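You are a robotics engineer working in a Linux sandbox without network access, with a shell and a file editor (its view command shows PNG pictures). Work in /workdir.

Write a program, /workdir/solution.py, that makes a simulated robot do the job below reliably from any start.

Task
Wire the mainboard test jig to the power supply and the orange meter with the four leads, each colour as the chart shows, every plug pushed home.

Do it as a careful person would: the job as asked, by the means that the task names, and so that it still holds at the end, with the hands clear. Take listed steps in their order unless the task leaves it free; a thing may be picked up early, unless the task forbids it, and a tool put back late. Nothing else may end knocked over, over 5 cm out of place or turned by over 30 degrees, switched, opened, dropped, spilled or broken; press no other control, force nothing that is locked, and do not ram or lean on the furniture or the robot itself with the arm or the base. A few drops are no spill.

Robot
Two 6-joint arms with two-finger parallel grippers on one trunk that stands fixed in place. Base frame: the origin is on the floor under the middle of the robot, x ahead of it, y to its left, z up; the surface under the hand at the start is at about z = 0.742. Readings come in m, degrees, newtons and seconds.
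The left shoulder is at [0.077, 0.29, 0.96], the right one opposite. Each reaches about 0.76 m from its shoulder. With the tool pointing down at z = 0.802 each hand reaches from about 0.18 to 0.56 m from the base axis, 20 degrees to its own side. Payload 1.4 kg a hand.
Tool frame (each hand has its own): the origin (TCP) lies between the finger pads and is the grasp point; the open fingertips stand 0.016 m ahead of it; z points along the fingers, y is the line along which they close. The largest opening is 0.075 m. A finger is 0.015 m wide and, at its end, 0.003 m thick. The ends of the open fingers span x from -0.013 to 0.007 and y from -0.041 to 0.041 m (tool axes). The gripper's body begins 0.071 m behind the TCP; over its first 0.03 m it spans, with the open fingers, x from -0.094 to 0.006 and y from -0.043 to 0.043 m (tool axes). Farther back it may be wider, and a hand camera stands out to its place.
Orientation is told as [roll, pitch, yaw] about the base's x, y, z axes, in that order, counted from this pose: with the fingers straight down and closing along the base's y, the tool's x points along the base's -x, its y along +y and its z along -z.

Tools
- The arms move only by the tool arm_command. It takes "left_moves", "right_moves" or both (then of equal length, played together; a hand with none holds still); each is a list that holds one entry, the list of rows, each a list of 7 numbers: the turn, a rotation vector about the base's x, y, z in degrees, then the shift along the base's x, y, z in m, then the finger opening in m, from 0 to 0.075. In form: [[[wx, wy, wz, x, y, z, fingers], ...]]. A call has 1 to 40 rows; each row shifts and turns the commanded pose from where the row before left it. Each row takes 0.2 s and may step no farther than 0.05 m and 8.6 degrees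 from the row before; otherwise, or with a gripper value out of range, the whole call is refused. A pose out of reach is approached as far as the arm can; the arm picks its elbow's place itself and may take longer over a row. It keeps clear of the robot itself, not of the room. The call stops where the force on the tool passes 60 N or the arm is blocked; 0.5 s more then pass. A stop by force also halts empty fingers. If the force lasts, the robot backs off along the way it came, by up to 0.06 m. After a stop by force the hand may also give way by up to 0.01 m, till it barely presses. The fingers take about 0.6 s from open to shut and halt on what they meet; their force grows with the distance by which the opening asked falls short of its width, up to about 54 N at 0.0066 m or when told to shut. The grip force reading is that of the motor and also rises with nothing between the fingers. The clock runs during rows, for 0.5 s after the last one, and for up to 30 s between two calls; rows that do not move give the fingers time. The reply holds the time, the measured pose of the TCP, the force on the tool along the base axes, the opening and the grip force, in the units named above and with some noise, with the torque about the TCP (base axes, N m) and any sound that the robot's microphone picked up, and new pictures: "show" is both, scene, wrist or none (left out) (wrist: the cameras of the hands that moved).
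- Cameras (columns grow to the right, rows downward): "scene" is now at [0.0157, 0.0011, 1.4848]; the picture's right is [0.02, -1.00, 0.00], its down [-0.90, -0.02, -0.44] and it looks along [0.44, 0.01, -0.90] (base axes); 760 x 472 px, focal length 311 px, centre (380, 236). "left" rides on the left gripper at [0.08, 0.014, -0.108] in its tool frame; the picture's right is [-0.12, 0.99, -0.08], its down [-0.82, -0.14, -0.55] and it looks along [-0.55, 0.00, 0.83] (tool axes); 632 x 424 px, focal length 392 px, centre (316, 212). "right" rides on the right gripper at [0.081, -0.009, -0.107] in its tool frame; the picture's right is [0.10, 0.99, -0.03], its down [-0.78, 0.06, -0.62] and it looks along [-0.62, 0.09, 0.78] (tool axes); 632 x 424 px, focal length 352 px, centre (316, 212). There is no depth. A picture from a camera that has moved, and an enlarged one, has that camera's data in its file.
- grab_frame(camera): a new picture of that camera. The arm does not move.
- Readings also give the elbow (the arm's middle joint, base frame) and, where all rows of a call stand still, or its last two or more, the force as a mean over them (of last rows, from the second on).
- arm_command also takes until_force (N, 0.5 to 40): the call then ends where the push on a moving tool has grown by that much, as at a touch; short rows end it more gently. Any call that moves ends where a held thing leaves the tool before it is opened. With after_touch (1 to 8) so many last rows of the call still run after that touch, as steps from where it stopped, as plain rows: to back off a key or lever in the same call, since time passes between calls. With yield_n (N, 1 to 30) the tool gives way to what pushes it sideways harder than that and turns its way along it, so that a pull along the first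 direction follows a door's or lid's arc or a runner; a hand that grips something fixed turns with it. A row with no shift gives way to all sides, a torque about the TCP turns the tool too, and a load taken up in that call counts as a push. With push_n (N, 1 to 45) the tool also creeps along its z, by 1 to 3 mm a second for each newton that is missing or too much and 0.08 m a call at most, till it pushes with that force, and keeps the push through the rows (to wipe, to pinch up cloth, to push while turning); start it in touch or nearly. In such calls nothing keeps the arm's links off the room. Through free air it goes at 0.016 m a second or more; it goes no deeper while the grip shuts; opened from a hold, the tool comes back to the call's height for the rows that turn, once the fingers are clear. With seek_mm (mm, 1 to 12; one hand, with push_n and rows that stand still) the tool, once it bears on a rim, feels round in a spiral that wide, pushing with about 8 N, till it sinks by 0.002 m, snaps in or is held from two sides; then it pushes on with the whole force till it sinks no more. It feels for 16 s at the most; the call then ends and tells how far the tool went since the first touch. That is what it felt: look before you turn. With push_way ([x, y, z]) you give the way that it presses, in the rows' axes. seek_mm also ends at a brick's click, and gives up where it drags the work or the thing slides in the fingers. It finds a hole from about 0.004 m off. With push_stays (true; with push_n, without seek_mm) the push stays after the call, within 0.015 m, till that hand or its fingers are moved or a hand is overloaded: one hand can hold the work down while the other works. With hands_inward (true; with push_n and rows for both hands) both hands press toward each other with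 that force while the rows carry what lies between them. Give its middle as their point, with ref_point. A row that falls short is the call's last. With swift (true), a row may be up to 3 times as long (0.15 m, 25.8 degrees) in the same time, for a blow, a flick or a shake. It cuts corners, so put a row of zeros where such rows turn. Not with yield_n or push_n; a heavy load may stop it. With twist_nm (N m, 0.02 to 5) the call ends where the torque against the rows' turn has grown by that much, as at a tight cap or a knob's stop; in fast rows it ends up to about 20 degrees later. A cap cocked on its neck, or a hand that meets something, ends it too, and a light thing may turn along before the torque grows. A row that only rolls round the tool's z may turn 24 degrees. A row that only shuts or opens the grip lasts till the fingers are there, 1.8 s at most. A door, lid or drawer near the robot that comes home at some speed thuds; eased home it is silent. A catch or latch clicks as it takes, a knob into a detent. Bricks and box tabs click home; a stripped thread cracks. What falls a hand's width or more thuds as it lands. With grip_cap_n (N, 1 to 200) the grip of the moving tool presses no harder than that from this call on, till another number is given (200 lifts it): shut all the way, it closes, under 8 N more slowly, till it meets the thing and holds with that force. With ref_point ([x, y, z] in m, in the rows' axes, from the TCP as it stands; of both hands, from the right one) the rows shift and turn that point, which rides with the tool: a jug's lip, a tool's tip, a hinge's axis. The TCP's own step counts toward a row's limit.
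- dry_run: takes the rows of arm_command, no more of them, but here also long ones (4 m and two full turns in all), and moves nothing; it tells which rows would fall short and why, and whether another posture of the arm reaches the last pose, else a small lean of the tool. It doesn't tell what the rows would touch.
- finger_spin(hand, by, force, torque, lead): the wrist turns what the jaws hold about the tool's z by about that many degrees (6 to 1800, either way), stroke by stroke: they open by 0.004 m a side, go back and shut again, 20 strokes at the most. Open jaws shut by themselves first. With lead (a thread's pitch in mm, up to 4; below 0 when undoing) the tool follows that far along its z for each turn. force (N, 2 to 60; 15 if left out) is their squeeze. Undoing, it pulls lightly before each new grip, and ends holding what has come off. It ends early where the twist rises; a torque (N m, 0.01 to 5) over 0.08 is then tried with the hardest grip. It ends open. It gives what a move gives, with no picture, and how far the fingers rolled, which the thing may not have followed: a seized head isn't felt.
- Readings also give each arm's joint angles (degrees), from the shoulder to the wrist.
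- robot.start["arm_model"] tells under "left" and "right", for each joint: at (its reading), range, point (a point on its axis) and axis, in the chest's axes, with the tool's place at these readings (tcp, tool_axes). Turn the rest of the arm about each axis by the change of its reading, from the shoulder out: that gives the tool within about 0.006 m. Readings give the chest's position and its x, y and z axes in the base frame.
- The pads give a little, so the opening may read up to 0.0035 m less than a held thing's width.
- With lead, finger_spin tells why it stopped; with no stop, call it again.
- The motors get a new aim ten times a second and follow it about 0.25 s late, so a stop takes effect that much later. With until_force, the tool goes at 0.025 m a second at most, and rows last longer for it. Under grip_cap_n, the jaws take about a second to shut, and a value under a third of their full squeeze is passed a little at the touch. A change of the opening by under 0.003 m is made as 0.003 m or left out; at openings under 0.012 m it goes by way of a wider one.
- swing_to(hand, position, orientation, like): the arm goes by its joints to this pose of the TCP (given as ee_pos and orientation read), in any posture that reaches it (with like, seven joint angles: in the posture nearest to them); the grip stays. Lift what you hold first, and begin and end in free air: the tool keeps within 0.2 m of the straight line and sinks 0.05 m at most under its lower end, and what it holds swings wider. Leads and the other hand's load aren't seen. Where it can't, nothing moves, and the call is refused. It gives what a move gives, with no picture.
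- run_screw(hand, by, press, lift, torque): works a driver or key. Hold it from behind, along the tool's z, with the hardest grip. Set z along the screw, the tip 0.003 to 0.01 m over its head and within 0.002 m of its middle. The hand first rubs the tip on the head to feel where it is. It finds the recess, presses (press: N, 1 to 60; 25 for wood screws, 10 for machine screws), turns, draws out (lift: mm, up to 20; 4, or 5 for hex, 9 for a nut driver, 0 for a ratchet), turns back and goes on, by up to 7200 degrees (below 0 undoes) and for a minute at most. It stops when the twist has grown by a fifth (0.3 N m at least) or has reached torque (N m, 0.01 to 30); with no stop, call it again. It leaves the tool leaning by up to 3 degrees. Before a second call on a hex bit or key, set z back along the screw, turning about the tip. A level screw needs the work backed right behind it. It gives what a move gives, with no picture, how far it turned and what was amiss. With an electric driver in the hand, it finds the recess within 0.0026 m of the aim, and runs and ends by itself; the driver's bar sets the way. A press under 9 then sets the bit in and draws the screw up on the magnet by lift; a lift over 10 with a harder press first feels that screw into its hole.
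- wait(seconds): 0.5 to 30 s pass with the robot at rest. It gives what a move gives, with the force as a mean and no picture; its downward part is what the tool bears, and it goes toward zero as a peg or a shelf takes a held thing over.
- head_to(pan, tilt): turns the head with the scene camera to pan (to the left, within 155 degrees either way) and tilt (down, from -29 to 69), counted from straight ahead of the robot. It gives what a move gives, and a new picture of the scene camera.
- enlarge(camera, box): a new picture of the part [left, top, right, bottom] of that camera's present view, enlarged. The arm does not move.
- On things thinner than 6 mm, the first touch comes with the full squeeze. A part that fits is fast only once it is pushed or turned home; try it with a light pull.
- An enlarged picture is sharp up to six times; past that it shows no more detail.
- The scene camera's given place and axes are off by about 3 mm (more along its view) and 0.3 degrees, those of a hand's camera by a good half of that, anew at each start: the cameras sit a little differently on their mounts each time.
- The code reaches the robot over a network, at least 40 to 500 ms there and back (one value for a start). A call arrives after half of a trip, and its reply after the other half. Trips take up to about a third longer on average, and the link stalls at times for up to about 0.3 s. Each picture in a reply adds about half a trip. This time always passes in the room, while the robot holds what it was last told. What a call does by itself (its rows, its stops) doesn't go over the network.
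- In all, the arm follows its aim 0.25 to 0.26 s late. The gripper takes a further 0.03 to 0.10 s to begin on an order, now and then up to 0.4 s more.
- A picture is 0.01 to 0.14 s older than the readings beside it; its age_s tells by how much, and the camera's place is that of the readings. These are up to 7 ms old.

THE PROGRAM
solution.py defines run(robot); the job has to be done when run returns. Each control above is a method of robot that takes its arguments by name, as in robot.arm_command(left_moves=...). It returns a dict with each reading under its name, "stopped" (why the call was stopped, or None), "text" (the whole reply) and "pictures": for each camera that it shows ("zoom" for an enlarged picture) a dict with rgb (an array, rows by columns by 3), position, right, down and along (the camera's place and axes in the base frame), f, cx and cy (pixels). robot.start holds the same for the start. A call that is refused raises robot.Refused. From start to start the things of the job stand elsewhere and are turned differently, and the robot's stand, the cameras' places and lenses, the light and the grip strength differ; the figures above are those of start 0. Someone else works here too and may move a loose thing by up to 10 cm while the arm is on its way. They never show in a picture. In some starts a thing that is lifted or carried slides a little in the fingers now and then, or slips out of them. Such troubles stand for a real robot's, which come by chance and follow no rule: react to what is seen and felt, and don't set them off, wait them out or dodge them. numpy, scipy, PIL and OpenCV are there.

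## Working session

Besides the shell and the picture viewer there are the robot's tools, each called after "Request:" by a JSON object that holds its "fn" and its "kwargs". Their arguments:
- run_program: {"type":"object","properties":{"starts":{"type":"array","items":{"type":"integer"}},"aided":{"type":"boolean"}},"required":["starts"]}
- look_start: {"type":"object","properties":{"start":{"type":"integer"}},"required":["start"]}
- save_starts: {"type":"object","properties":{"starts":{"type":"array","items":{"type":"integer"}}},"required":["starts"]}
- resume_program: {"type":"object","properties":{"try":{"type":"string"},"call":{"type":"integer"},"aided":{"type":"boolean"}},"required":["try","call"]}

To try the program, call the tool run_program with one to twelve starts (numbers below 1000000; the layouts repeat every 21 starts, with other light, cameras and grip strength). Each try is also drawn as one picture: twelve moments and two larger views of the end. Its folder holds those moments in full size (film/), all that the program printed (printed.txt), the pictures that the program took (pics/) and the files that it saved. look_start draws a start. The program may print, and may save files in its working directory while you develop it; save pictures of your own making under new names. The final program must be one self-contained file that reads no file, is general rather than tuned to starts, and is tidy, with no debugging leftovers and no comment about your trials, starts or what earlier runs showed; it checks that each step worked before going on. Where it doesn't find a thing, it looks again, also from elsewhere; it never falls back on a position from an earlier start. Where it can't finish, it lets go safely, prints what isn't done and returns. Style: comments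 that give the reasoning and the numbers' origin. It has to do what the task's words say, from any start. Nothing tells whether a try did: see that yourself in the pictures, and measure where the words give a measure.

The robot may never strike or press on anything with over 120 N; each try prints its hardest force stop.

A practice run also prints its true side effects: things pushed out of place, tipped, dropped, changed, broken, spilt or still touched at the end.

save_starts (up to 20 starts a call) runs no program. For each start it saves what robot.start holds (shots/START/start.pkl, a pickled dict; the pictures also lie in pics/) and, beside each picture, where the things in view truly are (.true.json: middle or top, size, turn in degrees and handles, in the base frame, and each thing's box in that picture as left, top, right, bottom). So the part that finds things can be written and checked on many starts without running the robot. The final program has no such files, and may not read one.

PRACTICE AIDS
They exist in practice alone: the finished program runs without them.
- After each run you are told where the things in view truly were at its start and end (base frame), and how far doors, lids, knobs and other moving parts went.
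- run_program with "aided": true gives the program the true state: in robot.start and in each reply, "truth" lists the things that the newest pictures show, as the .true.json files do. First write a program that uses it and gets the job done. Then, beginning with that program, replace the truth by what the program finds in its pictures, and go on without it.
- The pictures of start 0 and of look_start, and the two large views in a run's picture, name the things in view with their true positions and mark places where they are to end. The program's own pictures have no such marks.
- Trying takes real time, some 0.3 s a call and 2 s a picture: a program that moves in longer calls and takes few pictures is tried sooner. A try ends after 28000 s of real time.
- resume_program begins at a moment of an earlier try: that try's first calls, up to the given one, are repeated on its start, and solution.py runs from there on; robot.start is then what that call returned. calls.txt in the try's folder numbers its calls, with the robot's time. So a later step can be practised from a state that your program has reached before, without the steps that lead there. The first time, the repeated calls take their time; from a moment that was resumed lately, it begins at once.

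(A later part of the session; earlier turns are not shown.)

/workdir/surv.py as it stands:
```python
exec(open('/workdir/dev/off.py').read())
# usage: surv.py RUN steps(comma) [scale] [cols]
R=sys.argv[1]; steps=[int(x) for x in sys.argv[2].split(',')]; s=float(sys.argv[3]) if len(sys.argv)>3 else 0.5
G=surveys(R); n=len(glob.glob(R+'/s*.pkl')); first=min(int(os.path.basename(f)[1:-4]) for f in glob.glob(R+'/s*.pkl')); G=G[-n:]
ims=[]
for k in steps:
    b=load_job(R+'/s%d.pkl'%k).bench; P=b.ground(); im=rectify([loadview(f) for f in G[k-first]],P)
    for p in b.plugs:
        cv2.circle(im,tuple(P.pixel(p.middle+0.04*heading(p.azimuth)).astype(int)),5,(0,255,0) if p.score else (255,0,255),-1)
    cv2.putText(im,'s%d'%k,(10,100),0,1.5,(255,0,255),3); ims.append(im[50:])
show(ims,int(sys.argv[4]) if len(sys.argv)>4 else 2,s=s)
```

View /workdir/view/a.png

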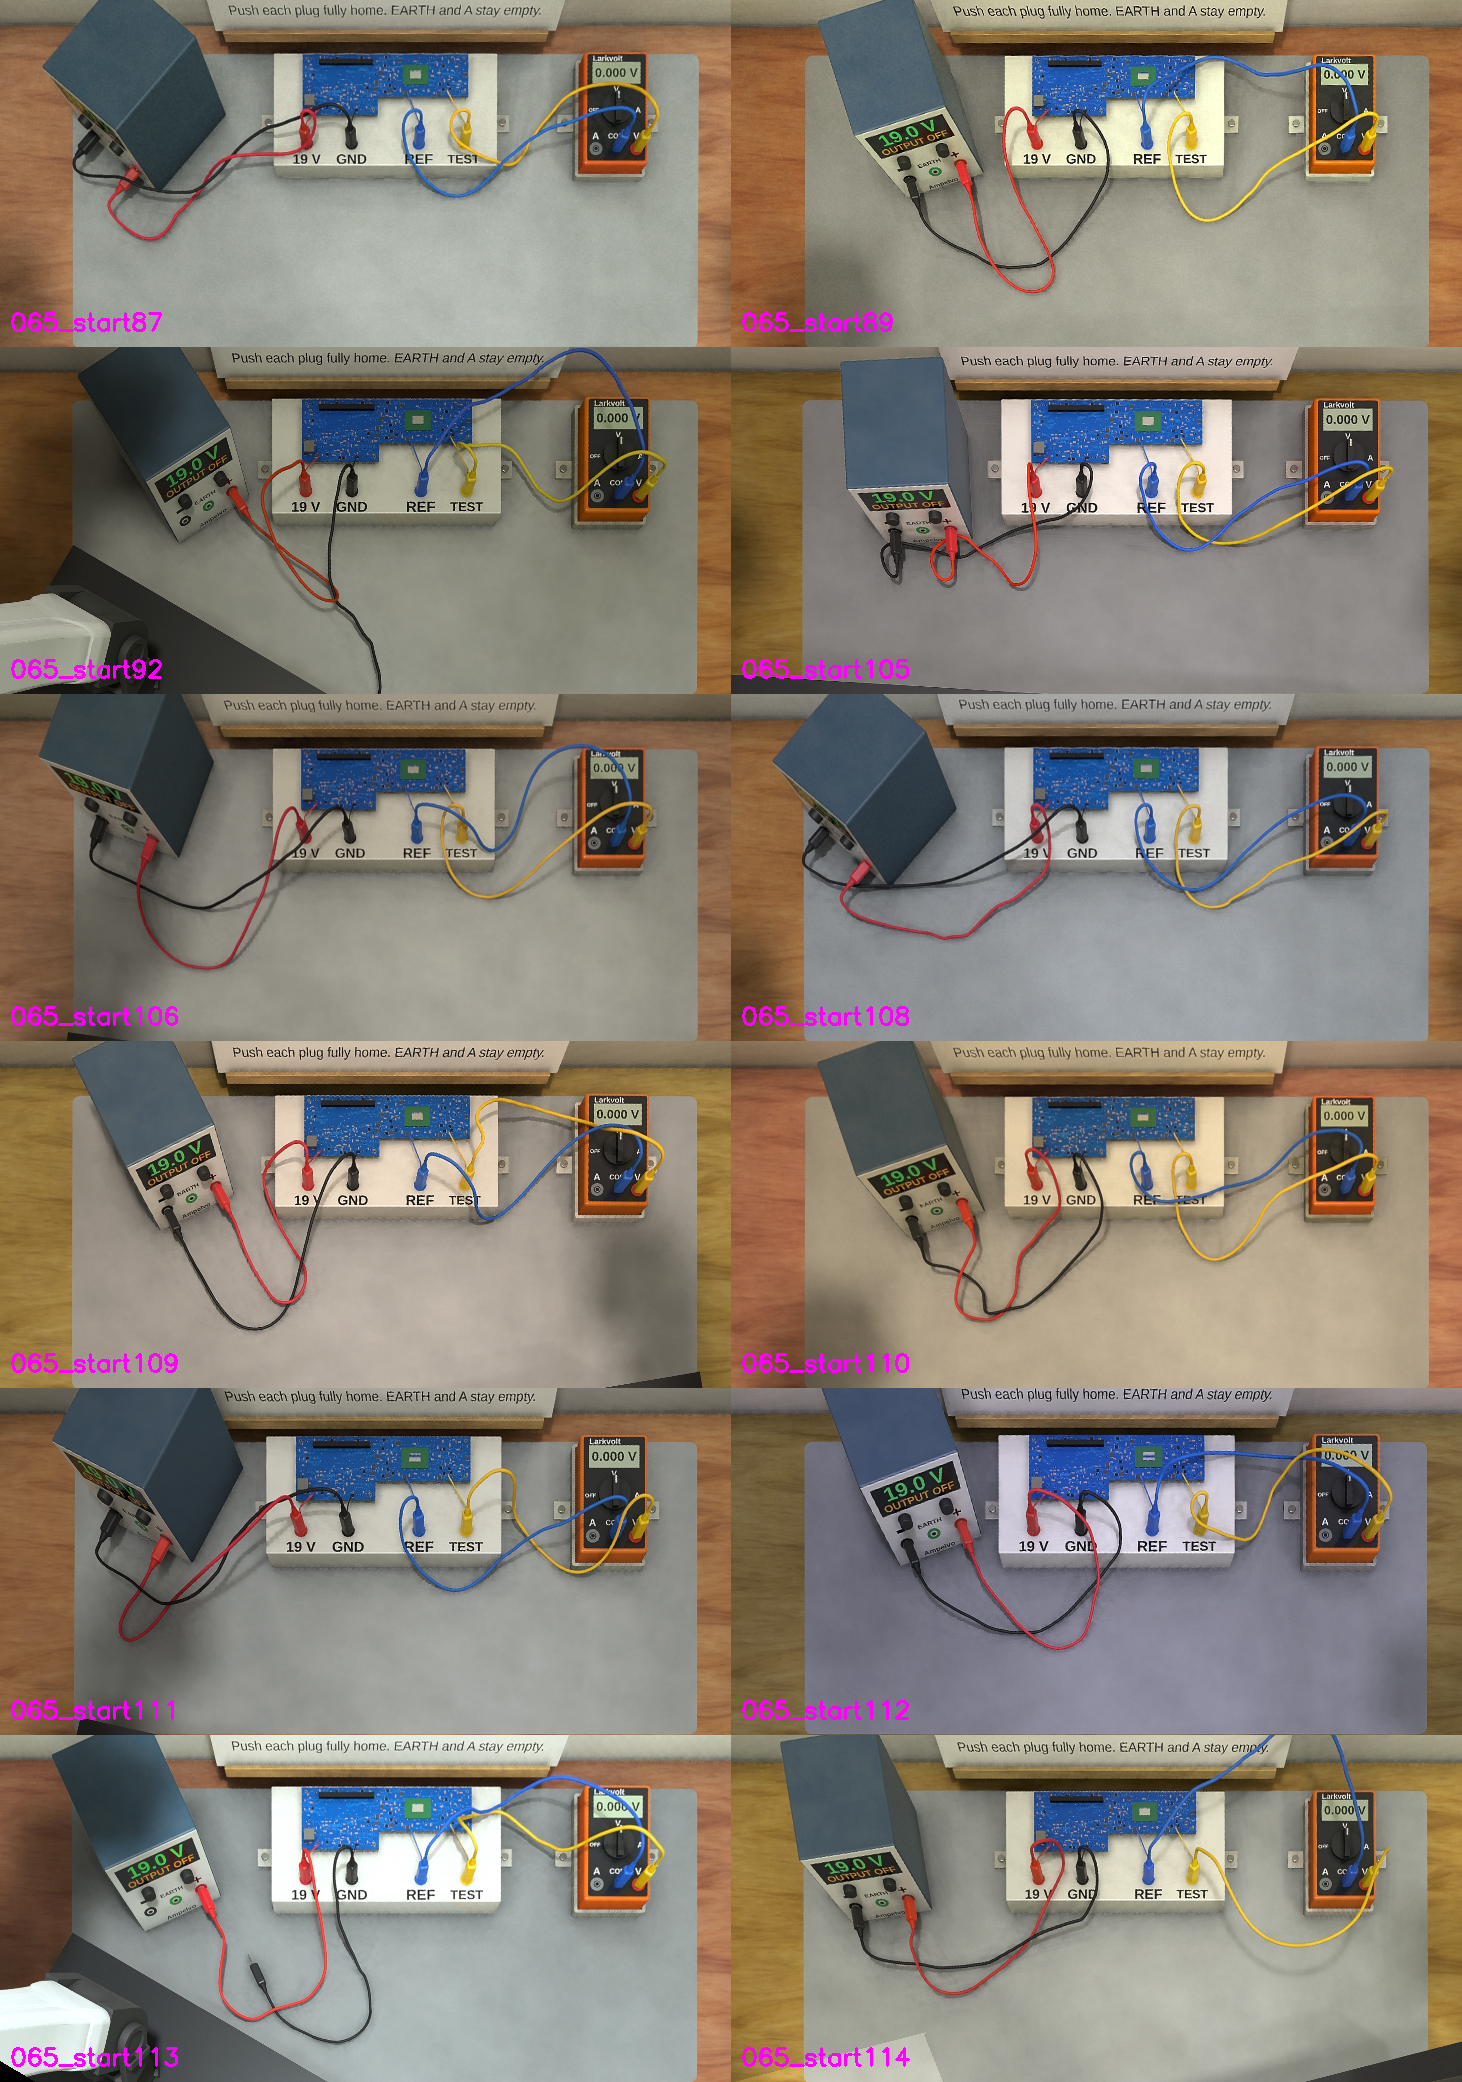

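```bash
cd /workdir && grep -v "^    \|^mount\|^cal\|^   task\|touch\|dangle" runs/065_start92/printed.txt | cut -c1-150 | head -130
```

```text
 -0.2 -0.1  0.  -0.1 -0.1  0.5  0.5 -1.   0.  -1.2  0.  -0.2  0.7  1.  -1.1  1.  -1.2  0.3  0.7  1.1  0.5 -1.3 -0.7  0.2  0.5 -1.7  0.2 -0.4  0.9 -0.9
KEPT s0 at call 103 t 0 cpu 28
jig TEST yellow [ 0.32 -0.14] ('right', 0.0, array([0.87, 0.  , 0.48]))
  grip 0.0106 [-0.9 -1.8  0. ] [3.4, 5.2, 3.4]
  ring yellow 0.66 [ 1.  -0.8  0. ] [ 0.7 -1.   0.2]
  [162] heard snap stopped None
KEPT s1 at call 176 t 0 cpu 42
jig 19 V red [ 0.21 -0.17] ('left', 0.0, array([-0.64,  0.  ,  0.77]))
  grip 0.0106 [ 0.4 -0.4  0.6] [0.0, -0.4, 1.9]
jig 19 V: no free way was found for the left arm.
KEPT s2 at call 220 t 0 cpu 53
jig REF blue [-0.01 -0.23] ('right', 0.0, array([0.87, 0.  , 0.48]))
  grip 0.0106 [ 0.3  0.7 -1.1] [-1.5, -1.4, 2.2]
  ring blue 0.7 [ 0.7 -0.5  0. ] [ 0.4 -0.6  0.2]
  [271] heard snap stopped None
KEPT s3 at call 285 t 0 cpu 65
jig 19 V red [-0.09 -0.07] ('left', 0.0, array([-0.64,  0.  ,  0.77]))
  [288] heard None stopped stopped in row 2 (left hand): the force on the tool passed its limit at 65 N (the readings are from after the stop); the co
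jig 19 V: stopped in row 2 (left hand): the force on the tool passed its limit at 65 N (the readings are from after the stop); the commanded pose is n
KEPT s4 at call 299 t 0 cpu 70
jig 19 V red [-0.14 -0.13] None
  stage left 5.59 0.073 [-0.201 -0.065 -0.018 -0.196] 118 -179
  grip 0.0016 [ 0.2 -0.3  1.1] [0.1, -1.5, 6.5]
KEPT s5 at call 339 t 0 cpu 78
jig 19 V red [-0.14 -0.09] None
  stage left 3.5 0 [-0.135 -0.087  0.123 -0.112] 28 -12
  grip 0.0107 [ 0.  -0.6  0.6] [0.1, 0.0, 10.4]
KEPT s6 at call 379 t 0 cpu 87
jig 19 V red [ 0.12 -0.11] ('left', 0.0, array([-0.64,  0.  ,  0.77]))
  grip 0.0106 [ 0.3 -0.5  0.5] [0.1, -1.0, 1.3]
  ring red 0.92 [-0.1  0.4  0. ] [-0.1  0.4  0.1]
  [439] heard snap stopped None
KEPT s7 at call 453 t 0 cpu 97
jig GND black [ 0.18 -0.01] None
  stage right 4.53 0.082 [ 0.177 -0.011  0.253 -0.115] -19 -41
  grip 0.0013 [ 1.  -0.4  0.7] [1.8, 3.4, 6.8]
KEPT s8 at call 493 t 0 cpu 104
jig GND black [ 0.26 -0.12] ('left', 0.0, array([-0.64,  0.  ,  0.77]))
  grip 0.0107 [-0.4  0.3  0.3] [-2.4, 2.6, 2.8]
  ring plain 0.87 [-0.4 -0.5  0. ] [-0.4 -0.4 -0.2]
  [550] heard snap stopped None
KEPT s9 at call 564 t 0 cpu 113
turning supply 14.0
KEPT s10 at call 580 t 0 cpu 121
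turning supply 14.0
KEPT s11 at call 596 t 0 cpu 129
supply + red [-0.12 -0.15] None
  stage left 3.37 0 [-0.116 -0.152  0.081 -0.105] 267 -33
  grip 0.0107 [1.7 0.5 0.7] [-0.8, -4.7, 19.3]
KEPT s12 at call 636 t 0 cpu 137
supply + red [ 0.08 -0.1 ] ('right', 0.0, array([-0.64,  0.  ,  0.77]))
  grip 0.0106 [ 1.3 -0.3 -0.1] [0.1, 6.0, 3.3]
  ring plain 0.62 [-17.5   9.3  19.8] [-17.4   9.9  19.7]
  ring red 0.51 [-0.1  0.   1.3] [0.1 0.4 1.1]
  [710] heard snap stopped None
KEPT s13 at call 724 t 0 cpu 145
supply - black [-0.19 -0.18] None
  rake
KEPT s14 at call 742 t 0 cpu 155
supply - black [-0.15 -0.2 ] None
  stage left 4.31 0.037 [-0.145 -0.201 -0.032 -0.211] -147 -154
  grip 0.0017 [-0.1 -0.1 -0.1] [-0.5, 2.1, 1.5]
KEPT s15 at call 781 t 0 cpu 164
supply - black [-0.05 -0.26] None
  stage left 4.48 0.037 [-0.045 -0.263 -0.062 -0.175] -146 155
  grip 0.0019 [-1.7 -0.3 -0.3] [3.7, 2.3, 5.8]
KEPT s16 at call 820 t 0 cpu 172
supply - black [-0.06 -0.25] None
  stage left 4.37 0.044 [-0.059 -0.252 -0.053 -0.178] -153 157
  grip 0.0016 [ 0.5 -0.6 -0.3] [-0.8, 1.2, 4.7]
KEPT s17 at call 859 t 0 cpu 180
supply - black [-0.06 -0.26] None
  stage left 4.33 0.043 [-0.053 -0.255 -0.052 -0.181] -151 159
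  grip 0.0017 [-1.  -0.3  0. ] [1.4, 2.4, 4.5]
KEPT s18 at call 898 t 0 cpu 189
supply - black [-0.05 -0.26] None
  stage left 4.1 0.037 [-0.051 -0.258 -0.052 -0.188] -154 180
  grip 0.0018 [-1.5  0.1 -0.1] [-1.1, 1.4, 2.4]
KEPT s19 at call 937 t 0 cpu 197
meter COM blue [ 0.28 -0.19] ('right', 0.0, array([0.87, 0.  , 0.48]))
  grip 0.0106 [ 0.2 -1.3 -0.2] [1.2, 2.2, 3.8]
  ring plain 0.72 [3.  1.2 0. ] [ 1.1 -0.4  1.2]
  [993] heard snap stopped None
KEPT s20 at call 1007 t 0 cpu 204
meter V yellow [ 0.34 -0.1 ] None
  stage right 2.6 0 [ 0.336 -0.097  0.343 -0.181] 277 -63
  grip 0.0107 [1.9 0.5 1. ] [2.9, -0.7, 7.0]
KEPT s21 at call 1047 t 0 cpu 210
meter V yellow [ 0.34 -0.18] ('right', 0.0, array([-0.64,  0.  ,  0.77]))
  grip 0.0106 [ 2.2 -0.6  0.4] [0.7, 3.2, 3.2]
  ring red 0.85 [ 0.2 -1.   0. ] [ 0.1 -0.8 -0.3]
  [1134] heard snap stopped None
KEPT s22 at call 1148 t 0 cpu 215
supply - black [-0.06 -0.26] None
  stage left 4.35 0.043 [-0.051 -0.256 -0.062 -0.176] -151 162
  grip 0.0018 [ 0.   0.1 -0.2] [-1.9, 0.5, 1.7]
KEPT s23 at call 1187 t 0 cpu 223
supply - black [-0.06 -0.26] None
  stage left 4.2 0.037 [-0.054 -0.255 -0.067 -0.177] -154 159
  grip 0.0022 [-1.5 -0.4 -0.3] [-1.5, 2.2, 1.9]
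KEPT s24 at call 1226 t 0 cpu 231
supply - black [-0.06 -0.25] None
  stage left 4.24 0.037 [-0.059 -0.253 -0.05  -0.184] -155 176
  grip 0.002 [-1.6  0.1 -0.2] [1.7, 1.4, 4.3]
KEPT s25 at call 1265 t 0 cpu 239
supply - black [-0.05 -0.26] None
  stage left 3.92 0.044 [-0.049 -0.258  0.067 -0.194] -153 -119
  grip 0.0014 [-1.4 -1.1 -0. ] [1.8, -0.1, 2.4]
KEPT s26 at call 1304 t 0 cpu 249
supply - black [-0.   -0.26] None
  stage left 3.98 0.037 [-0.002 -0.264 -0.019 -0.195] -149 171
  grip 0.0011 [-1.9 -0.1 -0.2] [1.2, 1.6, 4.1]
KEPT s27 at call 1344 t 0 cpu 257
supply - black [-0.03 -0.27] None
  stage left 4.12 0.037 [-0.025 -0.265 -0.038 -0.194] -153 166
  grip 0.0013 [ 1.4 -1.9  0.1] [2.6, 0.3, 1.1]
KEPT s28 at call 1383 t 0 cpu 265
supply - black [-0.04 -0.27] None
  stage left 4.32 0.043 [-0.035 -0.265 -0.036 -0.183] -150 163
  grip 0.0016 [-0.6 -0.8  1. ] [0.8, 0.8, 0.6]
KEPT s29 at call 1421 t 0 cpu 273
supply - black [-0.04 -0.27] None
  stage left 3.98 0.089 [ 0.011 -0.253  0.098 -0.184] -117 -97
  grip 0.0019 [-0.7 -0.8  1. ] [1.4, 2.2, 12.2]
KEPT s30 at call 1461 t 0 cpu 282
Not done: supply - has no plug.
```

```bash
cd /workdir && grep -v "^    \|^mount\|^cal\|^   task\|touch\|dangle" runs/065_start113/printed.txt | cut -c1-150 | head -130
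```

```text
  0.1 -0.   0.1  0.1 -0.   0.1  0.2 -1.3  0.3  0.4  0.5 -0.5 -0.7  0.   0.2  1.   0.6 -0.2 -0.4  1.3 -1.6  0.7 -1.1 -0.7 -0.6 -0.2 -0.6 -0.3  0.3 -0.1
KEPT s0 at call 101 t 0 cpu 26
jig TEST yellow [ 0.32 -0.14] ('right', 0.0, array([0.87, 0.  , 0.48]))
  grip 0.0107 [-0.5  0.2 -2.5] [-1.9, -1.7, 2.1]
  ring yellow 0.37 [ 2.1 -0.1  0. ] [ 0.8 -0.7  0.7]
  ring yellow 0.47 [ 1.8 -0.9  0. ] [ 1.4 -1.3  0.3]
  [160] heard snap stopped None
KEPT s1 at call 173 t 0 cpu 41
jig 19 V red [ 0.2  -0.17] ('left', 0.0, array([-0.64,  0.  ,  0.77]))
  grip 0.0107 [ 0.4 -0.6 -0. ] [-3.8, 3.4, 5.0]
  ring red 0.89 [-1.4 -0.   0. ] [-1.4  0.  -0.2]
  [229] heard snap stopped None
KEPT s2 at call 242 t 0 cpu 52
jig REF blue [-0.01 -0.22] ('right', 0.0, array([0.87, 0.  , 0.48]))
  grip 0.0107 [-0.9  0.8 -1.7] [2.4, 1.7, 0.9]
  ring blue 0.85 [-0.7  1.1  0. ] [-0.9  0.8  0.2]
  [351] heard snap stopped None
KEPT s3 at call 364 t 0 cpu 62
jig GND black [ 0.17 -0.02] None
  stage right 4.31 0 [ 0.175 -0.016  0.191 -0.14 ] 343 -57
  grip 0.0107 [ 0.7 -0.5 -0. ] [-3.2, -1.5, 1.6]
KEPT s4 at call 403 t 0 cpu 69
jig GND black [ 0.2  -0.14] ('left', 0.0, array([-0.64,  0.  ,  0.77]))
  grip 0.0107 [ 0.8 -1.6  0.4] [-2.4, 3.5, 3.1]
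  ring plain 0.91 [-1.4  0.1  0. ] [-1.4  0.2 -0.1]
  [463] heard snap stopped None
KEPT s5 at call 476 t 0 cpu 77
turning supply 14.0
KEPT s6 at call 491 t 0 cpu 85
turning supply 14.0
KEPT s7 at call 506 t 0 cpu 92
turning supply 14.0
KEPT s8 at call 521 t 0 cpu 100
turning supply 14.0
KEPT s9 at call 536 t 0 cpu 108
turning supply 14.0
Clearing away: no free way was found for the left arm.
KEPT s10 at call 551 t 0 cpu 117
turning supply 14.0
KEPT s11 at call 566 t 0 cpu 125
turning supply 14.0
KEPT s12 at call 581 t 0 cpu 133
turning supply 14.0
KEPT s13 at call 596 t 0 cpu 140
supply + red [-0.17 -0.14] None
  stage left 4.93 0.057 [-0.16  -0.11  -0.093 -0.14 ] 85 120
  grip 0.0019 [0.8 0.8 0.8] [-1.2, -3.5, 9.9]
KEPT s14 at call 635 t 0 cpu 146
supply + red [-0.09 -0.17] ('right', 0.0, array([-0.77,  0.  ,  0.64]))
  grip 0.0107 [-1.5 -0.5 -1.2] [-2.9, -3.6, 1.8]
  ring red 0.91 [ 1.4 -1.   1.2] [ 1.7 -0.2  0.8]
  [708] heard snap stopped None
KEPT s15 at call 724 t 0 cpu 158
meter COM blue [ 0.3 -0.2] ('right', 0.9, array([0.92, 0.  , 0.39]))
  grip 0.0107 [-0.4  0.4 -2.4] [-1.5, -1.0, 2.6]
  ring plain 0.72 [-27.1   7.    0. ] [-15.4  14.4  -8.6]
  ring plain 0.66 [-9.3 17.5  0. ] [-10.2  16.9   0.6]
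  ring plain 0.61 [ 1.2 -0.2  0. ] [ 0.5 -0.6  0.4]
  [786] heard snap stopped None
KEPT s16 at call 799 t 0 cpu 164
meter V yellow [ 0.36 -0.1 ] None
  stage right 2.48 0 [ 0.359 -0.103  0.337 -0.178] 274 -66
  grip 0.0107 [-0.7  0.3 -0.6] [-0.2, -0.2, 4.0]
KEPT s17 at call 838 t 0 cpu 170
meter V yellow [ 0.34 -0.18] ('right', 0.0, array([-0.64,  0.  ,  0.77]))
  grip 0.0107 [ 0.1  0.2 -2. ] [-0.7, -1.0, 1.1]
  ring red 0.88 [ 0.9 -0.9  0. ] [ 0.9 -0.9 -0.1]
  [897] heard snap stopped None
KEPT s18 at call 910 t 0 cpu 174
turning supply 7.0
KEPT s19 at call 925 t 0 cpu 179
turning supply 7.0
KEPT s20 at call 940 t 0 cpu 185
turning supply 7.0
KEPT s21 at call 955 t 0 cpu 190
turning supply 7.0
KEPT s22 at call 970 t 0 cpu 195
turning supply 7.0
KEPT s23 at call 985 t 0 cpu 201
turning supply 7.0
KEPT s24 at call 1000 t 0 cpu 206
turning supply 7.0
Clearing away: no free way was found for the left arm.
Clearing away: no free way was found for the left arm.
KEPT s25 at call 1015 t 0 cpu 213
turning supply 7.0
KEPT s26 at call 1030 t 0 cpu 218
Not done: supply - has no plug.
```

```bash
cd /workdir && cat src/f_plan.py src/h_hold.py src/c_arm.py
```

```text
# ---------------------------------------------------------------- keeping clear

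FINGERTIPS = 16 * MM * UP       # in the tool's frame
SELF_GAP = 18 * MM              # the robot stops an arm this far short of its own parts


def hand_shape(opening):
    """Spheres (tool frame) that cover the gripper, measured from its outline in pictures.

    Their radii include a margin that grows away from the fingertips, as the effect of a wrong lean does."""
    depths = np.array([16, 10, 3, -4, -12, -20, -28, -36, -43, -50]) * MM
    heels = np.interp(-depths, np.array([-16, 33.5, 43.5, 49]) * MM, np.array([-5.5, -54.5, -74.5, -94]) * MM)
    thicknesses = np.interp(-depths, np.array([-16, 3, 20, 35, 50]) * MM, np.array([3, 7, 13, 20, 28]) * MM)
    spheres = [(x, side * (opening / 2 + thickness), z, 0)
               for z, heel, thickness in zip(depths, heels, thicknesses)
               for x in np.linspace(heel, 6 * MM, 2 + int(-heel / 0.016)) for side in (-1, 1)]
    spheres += zip(*grid(np.linspace(-0.094, 0.006, 4), np.linspace(-0.045, 0.045, 4), [-0.055, -0.085], [0]))
    spheres += [(-0.044, 0, z, 0.028) for z in (-0.11, -0.14)]                          # motors
    spheres += [(0.02, 0, -0.122, 0.002), (0.055, 0, -0.122, 0.002), (0.087, 0, -0.12, 0.008)]    # camera and stalk
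    spheres = np.array(spheres)
    return spheres[:, :3], spheres[:, 3] + 0.06 * norm(spheres[:, :3] - FINGERTIPS)


class Pilot:
    """Finds and takes ways for one arm that touch nothing."""

    def __init__(self, arm, bench):
        self.arm, self.bench = arm, bench
        self.random = np.random.default_rng(0)
        self.mate = None            # the other arm's pilot
        self.colour = None          # of the lead that is being worked on
        self.hold = None            # the tool's frame within the plug's, while the fingers are shut on that lead

    def parked(self):
        return np.abs(self.arm.q - Arm.PARK).max() < 10 * DEG

    def obstacles(self):
        frame, foot = self.bench.frame, self.arm.foot
        plugs = [Box(Frame.level(plug.middle, plug.azimuth), [-0.02, -0.006, -0.006], [0.015, 0.006, 0.006])
                 for plug in self.bench.plugs if plug.score and plug.colour != self.colour]
        return self.bench.devices() + plugs + [
            Box(frame, [-2, -2, -1], [2, 2, 0]),                    # bench top
            Box(frame, [-2, 0.165, 0], [2, 2, 2]),                  # back wall
            Box(frame, [-2, -2, 0], [-0.6, 2, 2]),                  # side wall with the door and its lever
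            Box(frame, [-2, -0.02, 0.56], [2, 2, 2]),               # shelves
            Box(self.bench.chart.frame, [-0.215, 0, -0.1], [0.215, 0.35, 0.005]),
            Box(BASE, BASE_PLATE.low, BASE_PLATE.high + SELF_GAP),
            Box(BASE, [-0.2, -0.07, 0], [0.02, 0.07, 2]),           # mast and head
            Box(Frame.level(foot, 0), [-0.06, -0.06, -0.2], [0.07, 0.06, 0.05])]        # own shoulder

    def spheres(self, q, opening):
        """For each row of joint angles, the centres of spheres that cover the hand, a held pin and the forearm."""
        centres, radii = hand_shape(opening)
        if self.hold:
            centres = np.vstack([centres, self.hold.local([PLUG_LENGTH / 2 + PIN_LENGTH, 0, 0])])
            radii = np.r_[radii, 2 * MM]
        tool, tcp = self.arm.pose(q)
        joints, axes, _, _ = self.arm.chain(q)
        motor = joints[:, 4] - 0.065 * axes[:, 4]       # it stands out along the wrist's yaw axis
        limb = np.stack([*np.linspace(joints[:, 2], joints[:, 3], 6), joints[:, 4], motor], 1)
        return np.concatenate([tcp[:, None] + centres @ np.swapaxes(tool, 1, 2), limb], 1), np.r_[radii, [0.05] * 8]

    def gaps(self, q, opening):
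        """The gap between the arm and each obstacle. If a held lead's other end is in, its slack counts as one too."""
        centres, radii = self.spheres(q, opening)
        gaps = [(box.distance(centres) - radii).min(1) for box in self.obstacles()]
        if self.hold:
            gaps.append(self.bench.slack(self.colour, self.arm.pose(q)[1]))
        if not self.mate.parked():
            gaps.append(self.gap_to_mate(centres, radii) - SELF_GAP)
        return np.array(gaps)

    def clearance(self, q, opening):
        return self.gaps(q, opening).min(0)

    def gap_to_mate(self, centres, radii):
        (others,), sizes = self.mate.spheres(self.mate.arm.q[None], PLUG_WIDTH)
        return np.min([(norm(centres - other) - radii).min(1) - size for other, size in zip(others, sizes)], axis=0)

    def room(self, q, opening):
        """Like `clearance`, but -1 for poses within 3 degrees of a joint's limit."""
        room, reached = np.full(len(q), -1.0), self.arm.slack(q) > 3 * DEG
        if reached.any():
            room[reached] = self.clearance(q[reached], opening)
        return room

    def altitude(self, q):
        """The height of the arm's lowest point over the bench."""
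        centres, radii = self.spheres(q, self.arm.opening)
        return (centres[..., 2] - radii).min(1) - self.bench.height

    def postures(self, points, low, high):
        """Tool axes for an arm that is turned toward each point, drawn from a range of the hand's pitch (180 is
        straight down) and the wrist's yaw and roll, in degrees."""
        pitch, yaw, roll = self.random.uniform(low, high, (len(points), 3)).T * DEG
        return self.arm.chain(np.c_[azimuth_of(points - self.arm.foot), pitch, 0 * yaw, 0 * yaw, yaw, roll]).tool

    def leg(self, start, end):
        """Joint angles on which the TCP goes straight while the tool turns as the joints would turn it."""
        _, _, tool, tcp = self.arm.chain(np.linspace(start, end, 3 + int(np.abs(end - start).max() / (4 * DEG))))
        return self.arm.angles(tool, np.linspace(tcp[0], tcp[-1], len(tcp)))[1:]

    def go(self, goal, margin=0.02):
        """Go straight if that is free, else by way of a point that is sought ever farther from the middle."""
        arm, start = self.arm, self.arm.q
        ends = np.array([start, goal])
        margin = min(margin, self.clearance(ends, arm.opening).min() - 2 * MM)
        floor = min(ARCH_HEIGHT, *self.altitude(ends)) - 0.02
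        for spread in np.linspace(0, 1, 150):
            middle = arm.chain(ends).tcp.mean(0) + spread * self.random.normal([0, 0, 0.1], [0.12, 0.12, 0.06])
            via = arm.angles(arm.chain(ends.mean(0) + spread * self.random.normal(0, 0.4, 6)).tool, middle)
            path = np.vstack([self.leg(start, via), self.leg(via, goal)])
            if (np.abs(np.diff(path, axis=0)).max() < 12 * DEG and
                    arm.slack(path).min() > min(0, arm.slack(start) - DEG) and
                    self.altitude(path).min() > floor and self.clearance(path, arm.opening).min() > margin):
                return arm.move(path)
        raise Failed(f'no free way was found for the {arm.side} arm')

    def raised(self, q):
        """The pose straight over q that is above the arches of the leads, or as near to that as there is room."""
        tool, tcp = self.arm.pose(q)
        rises = np.linspace(0, max(ARCH_HEIGHT - self.altitude(q[None])[0], 0), 10)
        poses = self.arm.solve(tool, tcp + np.outer(rises, UP))
        room = self.room(poses, self.arm.opening)
        return poses[np.argmin(np.r_[room[1:] > np.clip(room[0] - 2 * MM, 0, 0.01), False])]

    def hop(self, goal):
        """Go up, over and down: a cable that is met from above gives way, but one met from the side is dragged along."""
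        for pose in (self.raised(self.arm.q), self.raised(goal)):
            if min(np.abs(pose - self.arm.q).max(), np.abs(pose - goal).max()) > 2 * DEG:
                self.go(pose)
        self.go(goal)


# ---------------------------------------------------------------- ways of holding and inserting a plug

JAW_GAP = 26 * MM           # the opening round a 12 mm plug: more than the arm errs by, and little room is taken
HOVER = 0.06                # the height from which the hand comes straight down, and to which it lifts

# `pin` is the frame of a plug that is home: its origin is the body's middle, and x points into the socket.
Insertion = namedtuple('Insertion', 'cost pilot hold pin')


def hold_at(lean, camera_ahead, back, thickness):
    """The tool's frame within that of a thing that lies on the bench (x toward its pin, z up).

    The fingers lean toward the pin, and their tips rest on the bench, `back` behind the thing's middle."""
    axes = turn([0, 1, 0], -lean) @ np.diag([1.0, -1, -1] if camera_ahead else [-1.0, 1, -1])
    tips = np.array([[-12.5, 0, 16], [0, 0, 16], [6, 0, 16]]) * MM @ axes.T      # heel, middle and toe of a fingertip
    return Frame([-back - tips[1, 0], 0, -tips[:, 2].min() - thickness / 2], axes)


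def insertions(pilot, name, toward):
    """For each hold with which this arm can bring a plug home in the socket, the best roll about the pin.

    `toward` is the direction in which the cable will leave."""
    arm, bench, panel = pilot.arm, pilot.bench, pilot.bench.sockets[name].panel
    # Leaning farther, the gripper's heel (29 degrees) or its camera (50) would meet the bench at the pick.
    leans = [(lean, True) for lean in range(29, -8, -6)] + [(lean, False) for lean in range(50, -1, -10)]
    rolls = np.arange(-180, 180, 4) * DEG
    pins = panel.axes @ turn(UP, rolls) @ np.transpose([[0, 0, -1], [-1, 0, 0], [0, 1, 0]])
    home = panel.world(bench.scale * PLUG_LENGTH / 2 * UP)
    spare = np.array([6, 6, 14, 20, 20, 12]) * DEG      # by this much the joints are aimed farther for the push
    options = []
    for lean, camera_ahead in leans:
        hold = hold_at(lean * DEG, camera_ahead, (4 if 'supply' in name else 1) * MM, bench.scale * PLUG_WIDTH)
        poses = [arm.solve(pins @ hold.axes, home + pins @ (hold.origin - [out, 0, 0]))
                 for out in (0, PIN_LENGTH + 12 * MM)]
        room = np.min([pilot.room(q, PLUG_WIDTH + 3 * MM) for q in poses], axis=0)
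        # Wanted are room, a straight wrist, range to spare, and that the cable falls away from the hand.
        cost = (np.maximum(8 * MM - room, 0) / (6 * MM)) ** 2 + poses[0][:, 4] ** 2
        cost += (np.minimum(arm.slack(poses[0], spare), 0) / (8 * DEG)) ** 2
        if 'supply' in name:        # the camera should face the panel
            cost += 0.5 * rolls ** 2 + 1.5 * camera_ahead
        else:
            cost += 0.4 * (1 - pins @ hold.axes[:, 2] @ toward)
        best = cost.argmin()
        if room[best] > -10 * MM:
            options.append(Insertion(cost[best], pilot, hold, Frame(home, pins[best])))
    return options


def can_take(pilot, hold, middles, azimuths):
    """Which of these lying plugs the hand can come down on with that hold."""
    axes, able = turn(UP, azimuths), np.ones(len(azimuths), bool)
    for height in (6 * MM, HOVER):
        if able.any():
            q = pilot.arm.solve(axes[able] @ hold.axes, (middles + axes @ hold.origin)[able] + height * UP)
            able[able] = pilot.room(q, JAW_GAP) > 0
    return able


# ---------------------------------------------------------------- moving an arm

class Link:
    """The robot, with its latest readings kept. It counts the plugs that it hears snap in and pop out."""

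    def __init__(self, robot):
        self.robot, self.readings, self.snaps, self.pops = robot, robot.start, 0, 0

    def call(self, control, **arguments):
        try:
            reply = getattr(self.robot, control)(**arguments)
        except self.robot.Refused as refusal:
            raise Failed(f'{control} was refused: {refusal}') from refusal
        if 'left_ee_pos' in reply:
            self.readings = reply
        self.snaps += 'snap' in str(reply.get('heard'))
        self.pops += 'pop' in str(reply.get('heard'))
        return reply

    def enlarge(self, camera, whole, points, focal):
        """The camera's view `whole`, and as many enlarged views of that focal length as it takes to show the points."""
        size = np.array(whole.rgb.shape[1::-1])
        span = np.round(size / np.clip(focal / whole.focal, 1, 6))
        pixels = np.clip(whole.pixel(points).reshape(-1, 2), 0, size)
        counts = np.ceil(np.ptp(pixels, axis=0) / (0.95 * span) + 1e-6)
        views = [whole]
        for index in itertools.product(*map(np.arange, counts)):
            middle = (pixels.min(0) + pixels.max(0)) / 2 + (index - (counts - 1) / 2) * 0.95 * span
            if np.any(np.all(np.abs(pixels - middle) < span / 2, axis=1)):
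                corner = np.clip(np.round(middle - span / 2), 0, size - span)
                reply = self.call('enlarge', camera=camera, box=[int(v) for v in np.r_[corner, corner + span]])
                views.append(View(reply['pictures']['zoom']))
        return views


class Arm(Kinematics):
    """One arm with its gripper and camera."""

    # Folded up above its own shoulder, where it neither hides the bench nor meets a wall.
    PARK = np.array([0, -28, 60, 88, 0, 0]) * DEG
    WIDEST = 0.075
    # N m per rad by which a joint is held back from its aim, from the force readings under a push.
    STIFFNESS = np.array([230, 230, 230, 14, 14, 11])

    def __init__(self, link, side):
        super().__init__(link.robot.start, side)
        self.link, self.side = link, side
        self.aim, self.bias, self.opening = self.q, np.zeros(6), self.WIDEST
        self.mount = self.read_frame().inverse() @ View(link.robot.start['pictures'][side]).frame

    def read(self, name):
        return self.link.readings[f'{self.side}_{name}']

    def read_frame(self):
        axes = Rotation.from_euler('xyz', self.read('orientation'), degrees=True).as_matrix()
        return Frame(self.read('ee_pos'), axes @ np.diag([-1.0, 1.0, -1.0]))

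    @property
    def q(self):
        """The joint angles, worked out from the pose reading, which is finer than their own."""
        frame = self.read_frame()
        return self.angles(frame.axes, frame.origin)

    def frame(self):
        """Where the tool truly is."""
        tool, tcp = self.pose(self.q)
        return Frame(tcp, tool)

    def look(self, points=None, focal=0):
        """The hand camera's view, and enlarged ones of any given points, each with the camera's true place."""
        views = [View(self.link.call('grab_frame', camera=self.side)['pictures'][self.side])]
        camera = views[0].frame = self.frame() @ self.mount
        if points is not None:
            views = self.link.enlarge(self.side, views[0], points, focal)
        for view in views:
            view.frame = camera
        return views

    def rows(self, path):
        """Rows that lead through the joint angles in `path`, kept under the 0.05 m and 8.6 degrees a row may take."""
        rows = []
        for a, b in zip(path[:-1], path[1:]):
            for count in itertools.count(1):
                _, _, tool, tcp = self.chain(np.linspace(a, b, count + 1))
                turns = np.degrees(rotation_vector(tool[1:] @ np.swapaxes(tool[:-1], 1, 2)))
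                shifts = np.diff(tcp, axis=0)
                if norm(turns).max() < 7 and norm(shifts).max() < 0.04:
                    break
            rows += np.c_[turns, shifts, np.full(count, self.opening)].tolist()
        return rows

    def play(self, path):
        """Lead the motors' aim through `path`, and let it stand there for a row."""
        rows = self.rows([self.aim, *path, path[-1]])
        self.aim = path[-1]
        for first in range(0, len(rows), 40):
            reply = self.link.call('arm_command', **{self.side + '_moves': [rows[first:first + 40]]})
            if reply['stopped']:
                # The motors go on pressing, and the force that they read tells where their aim has been left.
                twist = self.chain(self.q).axes @ self.read('wrist_torque') / self.STIFFNESS
                self.aim = self.q + self.bias - self.spring(self.q, self.read('wrist_force'), np.zeros(3)) - twist
                raise Failed(reply['stopped'])
        if 'would meet the other arm' in reply['text']:
            raise Failed('the other arm is in the way')

    def move(self, path):
        """A move through free air. It counts from where the arm is, so that no error builds up in the aim."""
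        self.aim = self.q
        self.play(path)
        self.bias = self.aim - self.q
        if norm(self.chain(self.aim).tcp - self.read('ee_pos')) > 0.08:      # sag and friction explain half of that
            raise Failed(f'the {self.side} arm fell short')

    def reach(self, frame):
        return self.solve(frame.axes, frame.origin)

    def approach(self, frames):
        """Step through poses on a line and learn the bias of the aim that makes up for sag and friction on it."""
        for frame in frames:
            self.press([frame])
            if norm(self.read('wrist_force')) > 30:     # twice what friction makes of the reading
                raise Failed(f'the {self.side} hand met something')
            self.bias = self.bias + 0.7 * (self.reach(frame) - self.q)      # not all of it: part of the miss is chance

    def spring(self, q, force, at):
        """The joints are springs: this far they must be aimed beyond q to press with `force` at the tool's point `at`."""
        joints, axes, tool, tcp = self.chain(q)
        return np.cross(axes, tcp + tool @ at - joints) @ force / self.STIFFNESS

    def press(self, frames, force=np.zeros(3), at=np.zeros(3)):
        """After `approach`, lead the tool through poses while it presses with that force."""
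        self.play([q + self.bias + self.spring(q, force, at) for q in map(self.reach, frames)])

    def grip(self, opening):
        self.opening = opening
        self.play([self.aim])
        return self.read('grip_width')
```

```bash
cd /workdir && python3 surv.py runs/065_start92 1,2,3,4,9,11,13,14,15,16,19,30 0.6 3
```

```text
(no output)
```

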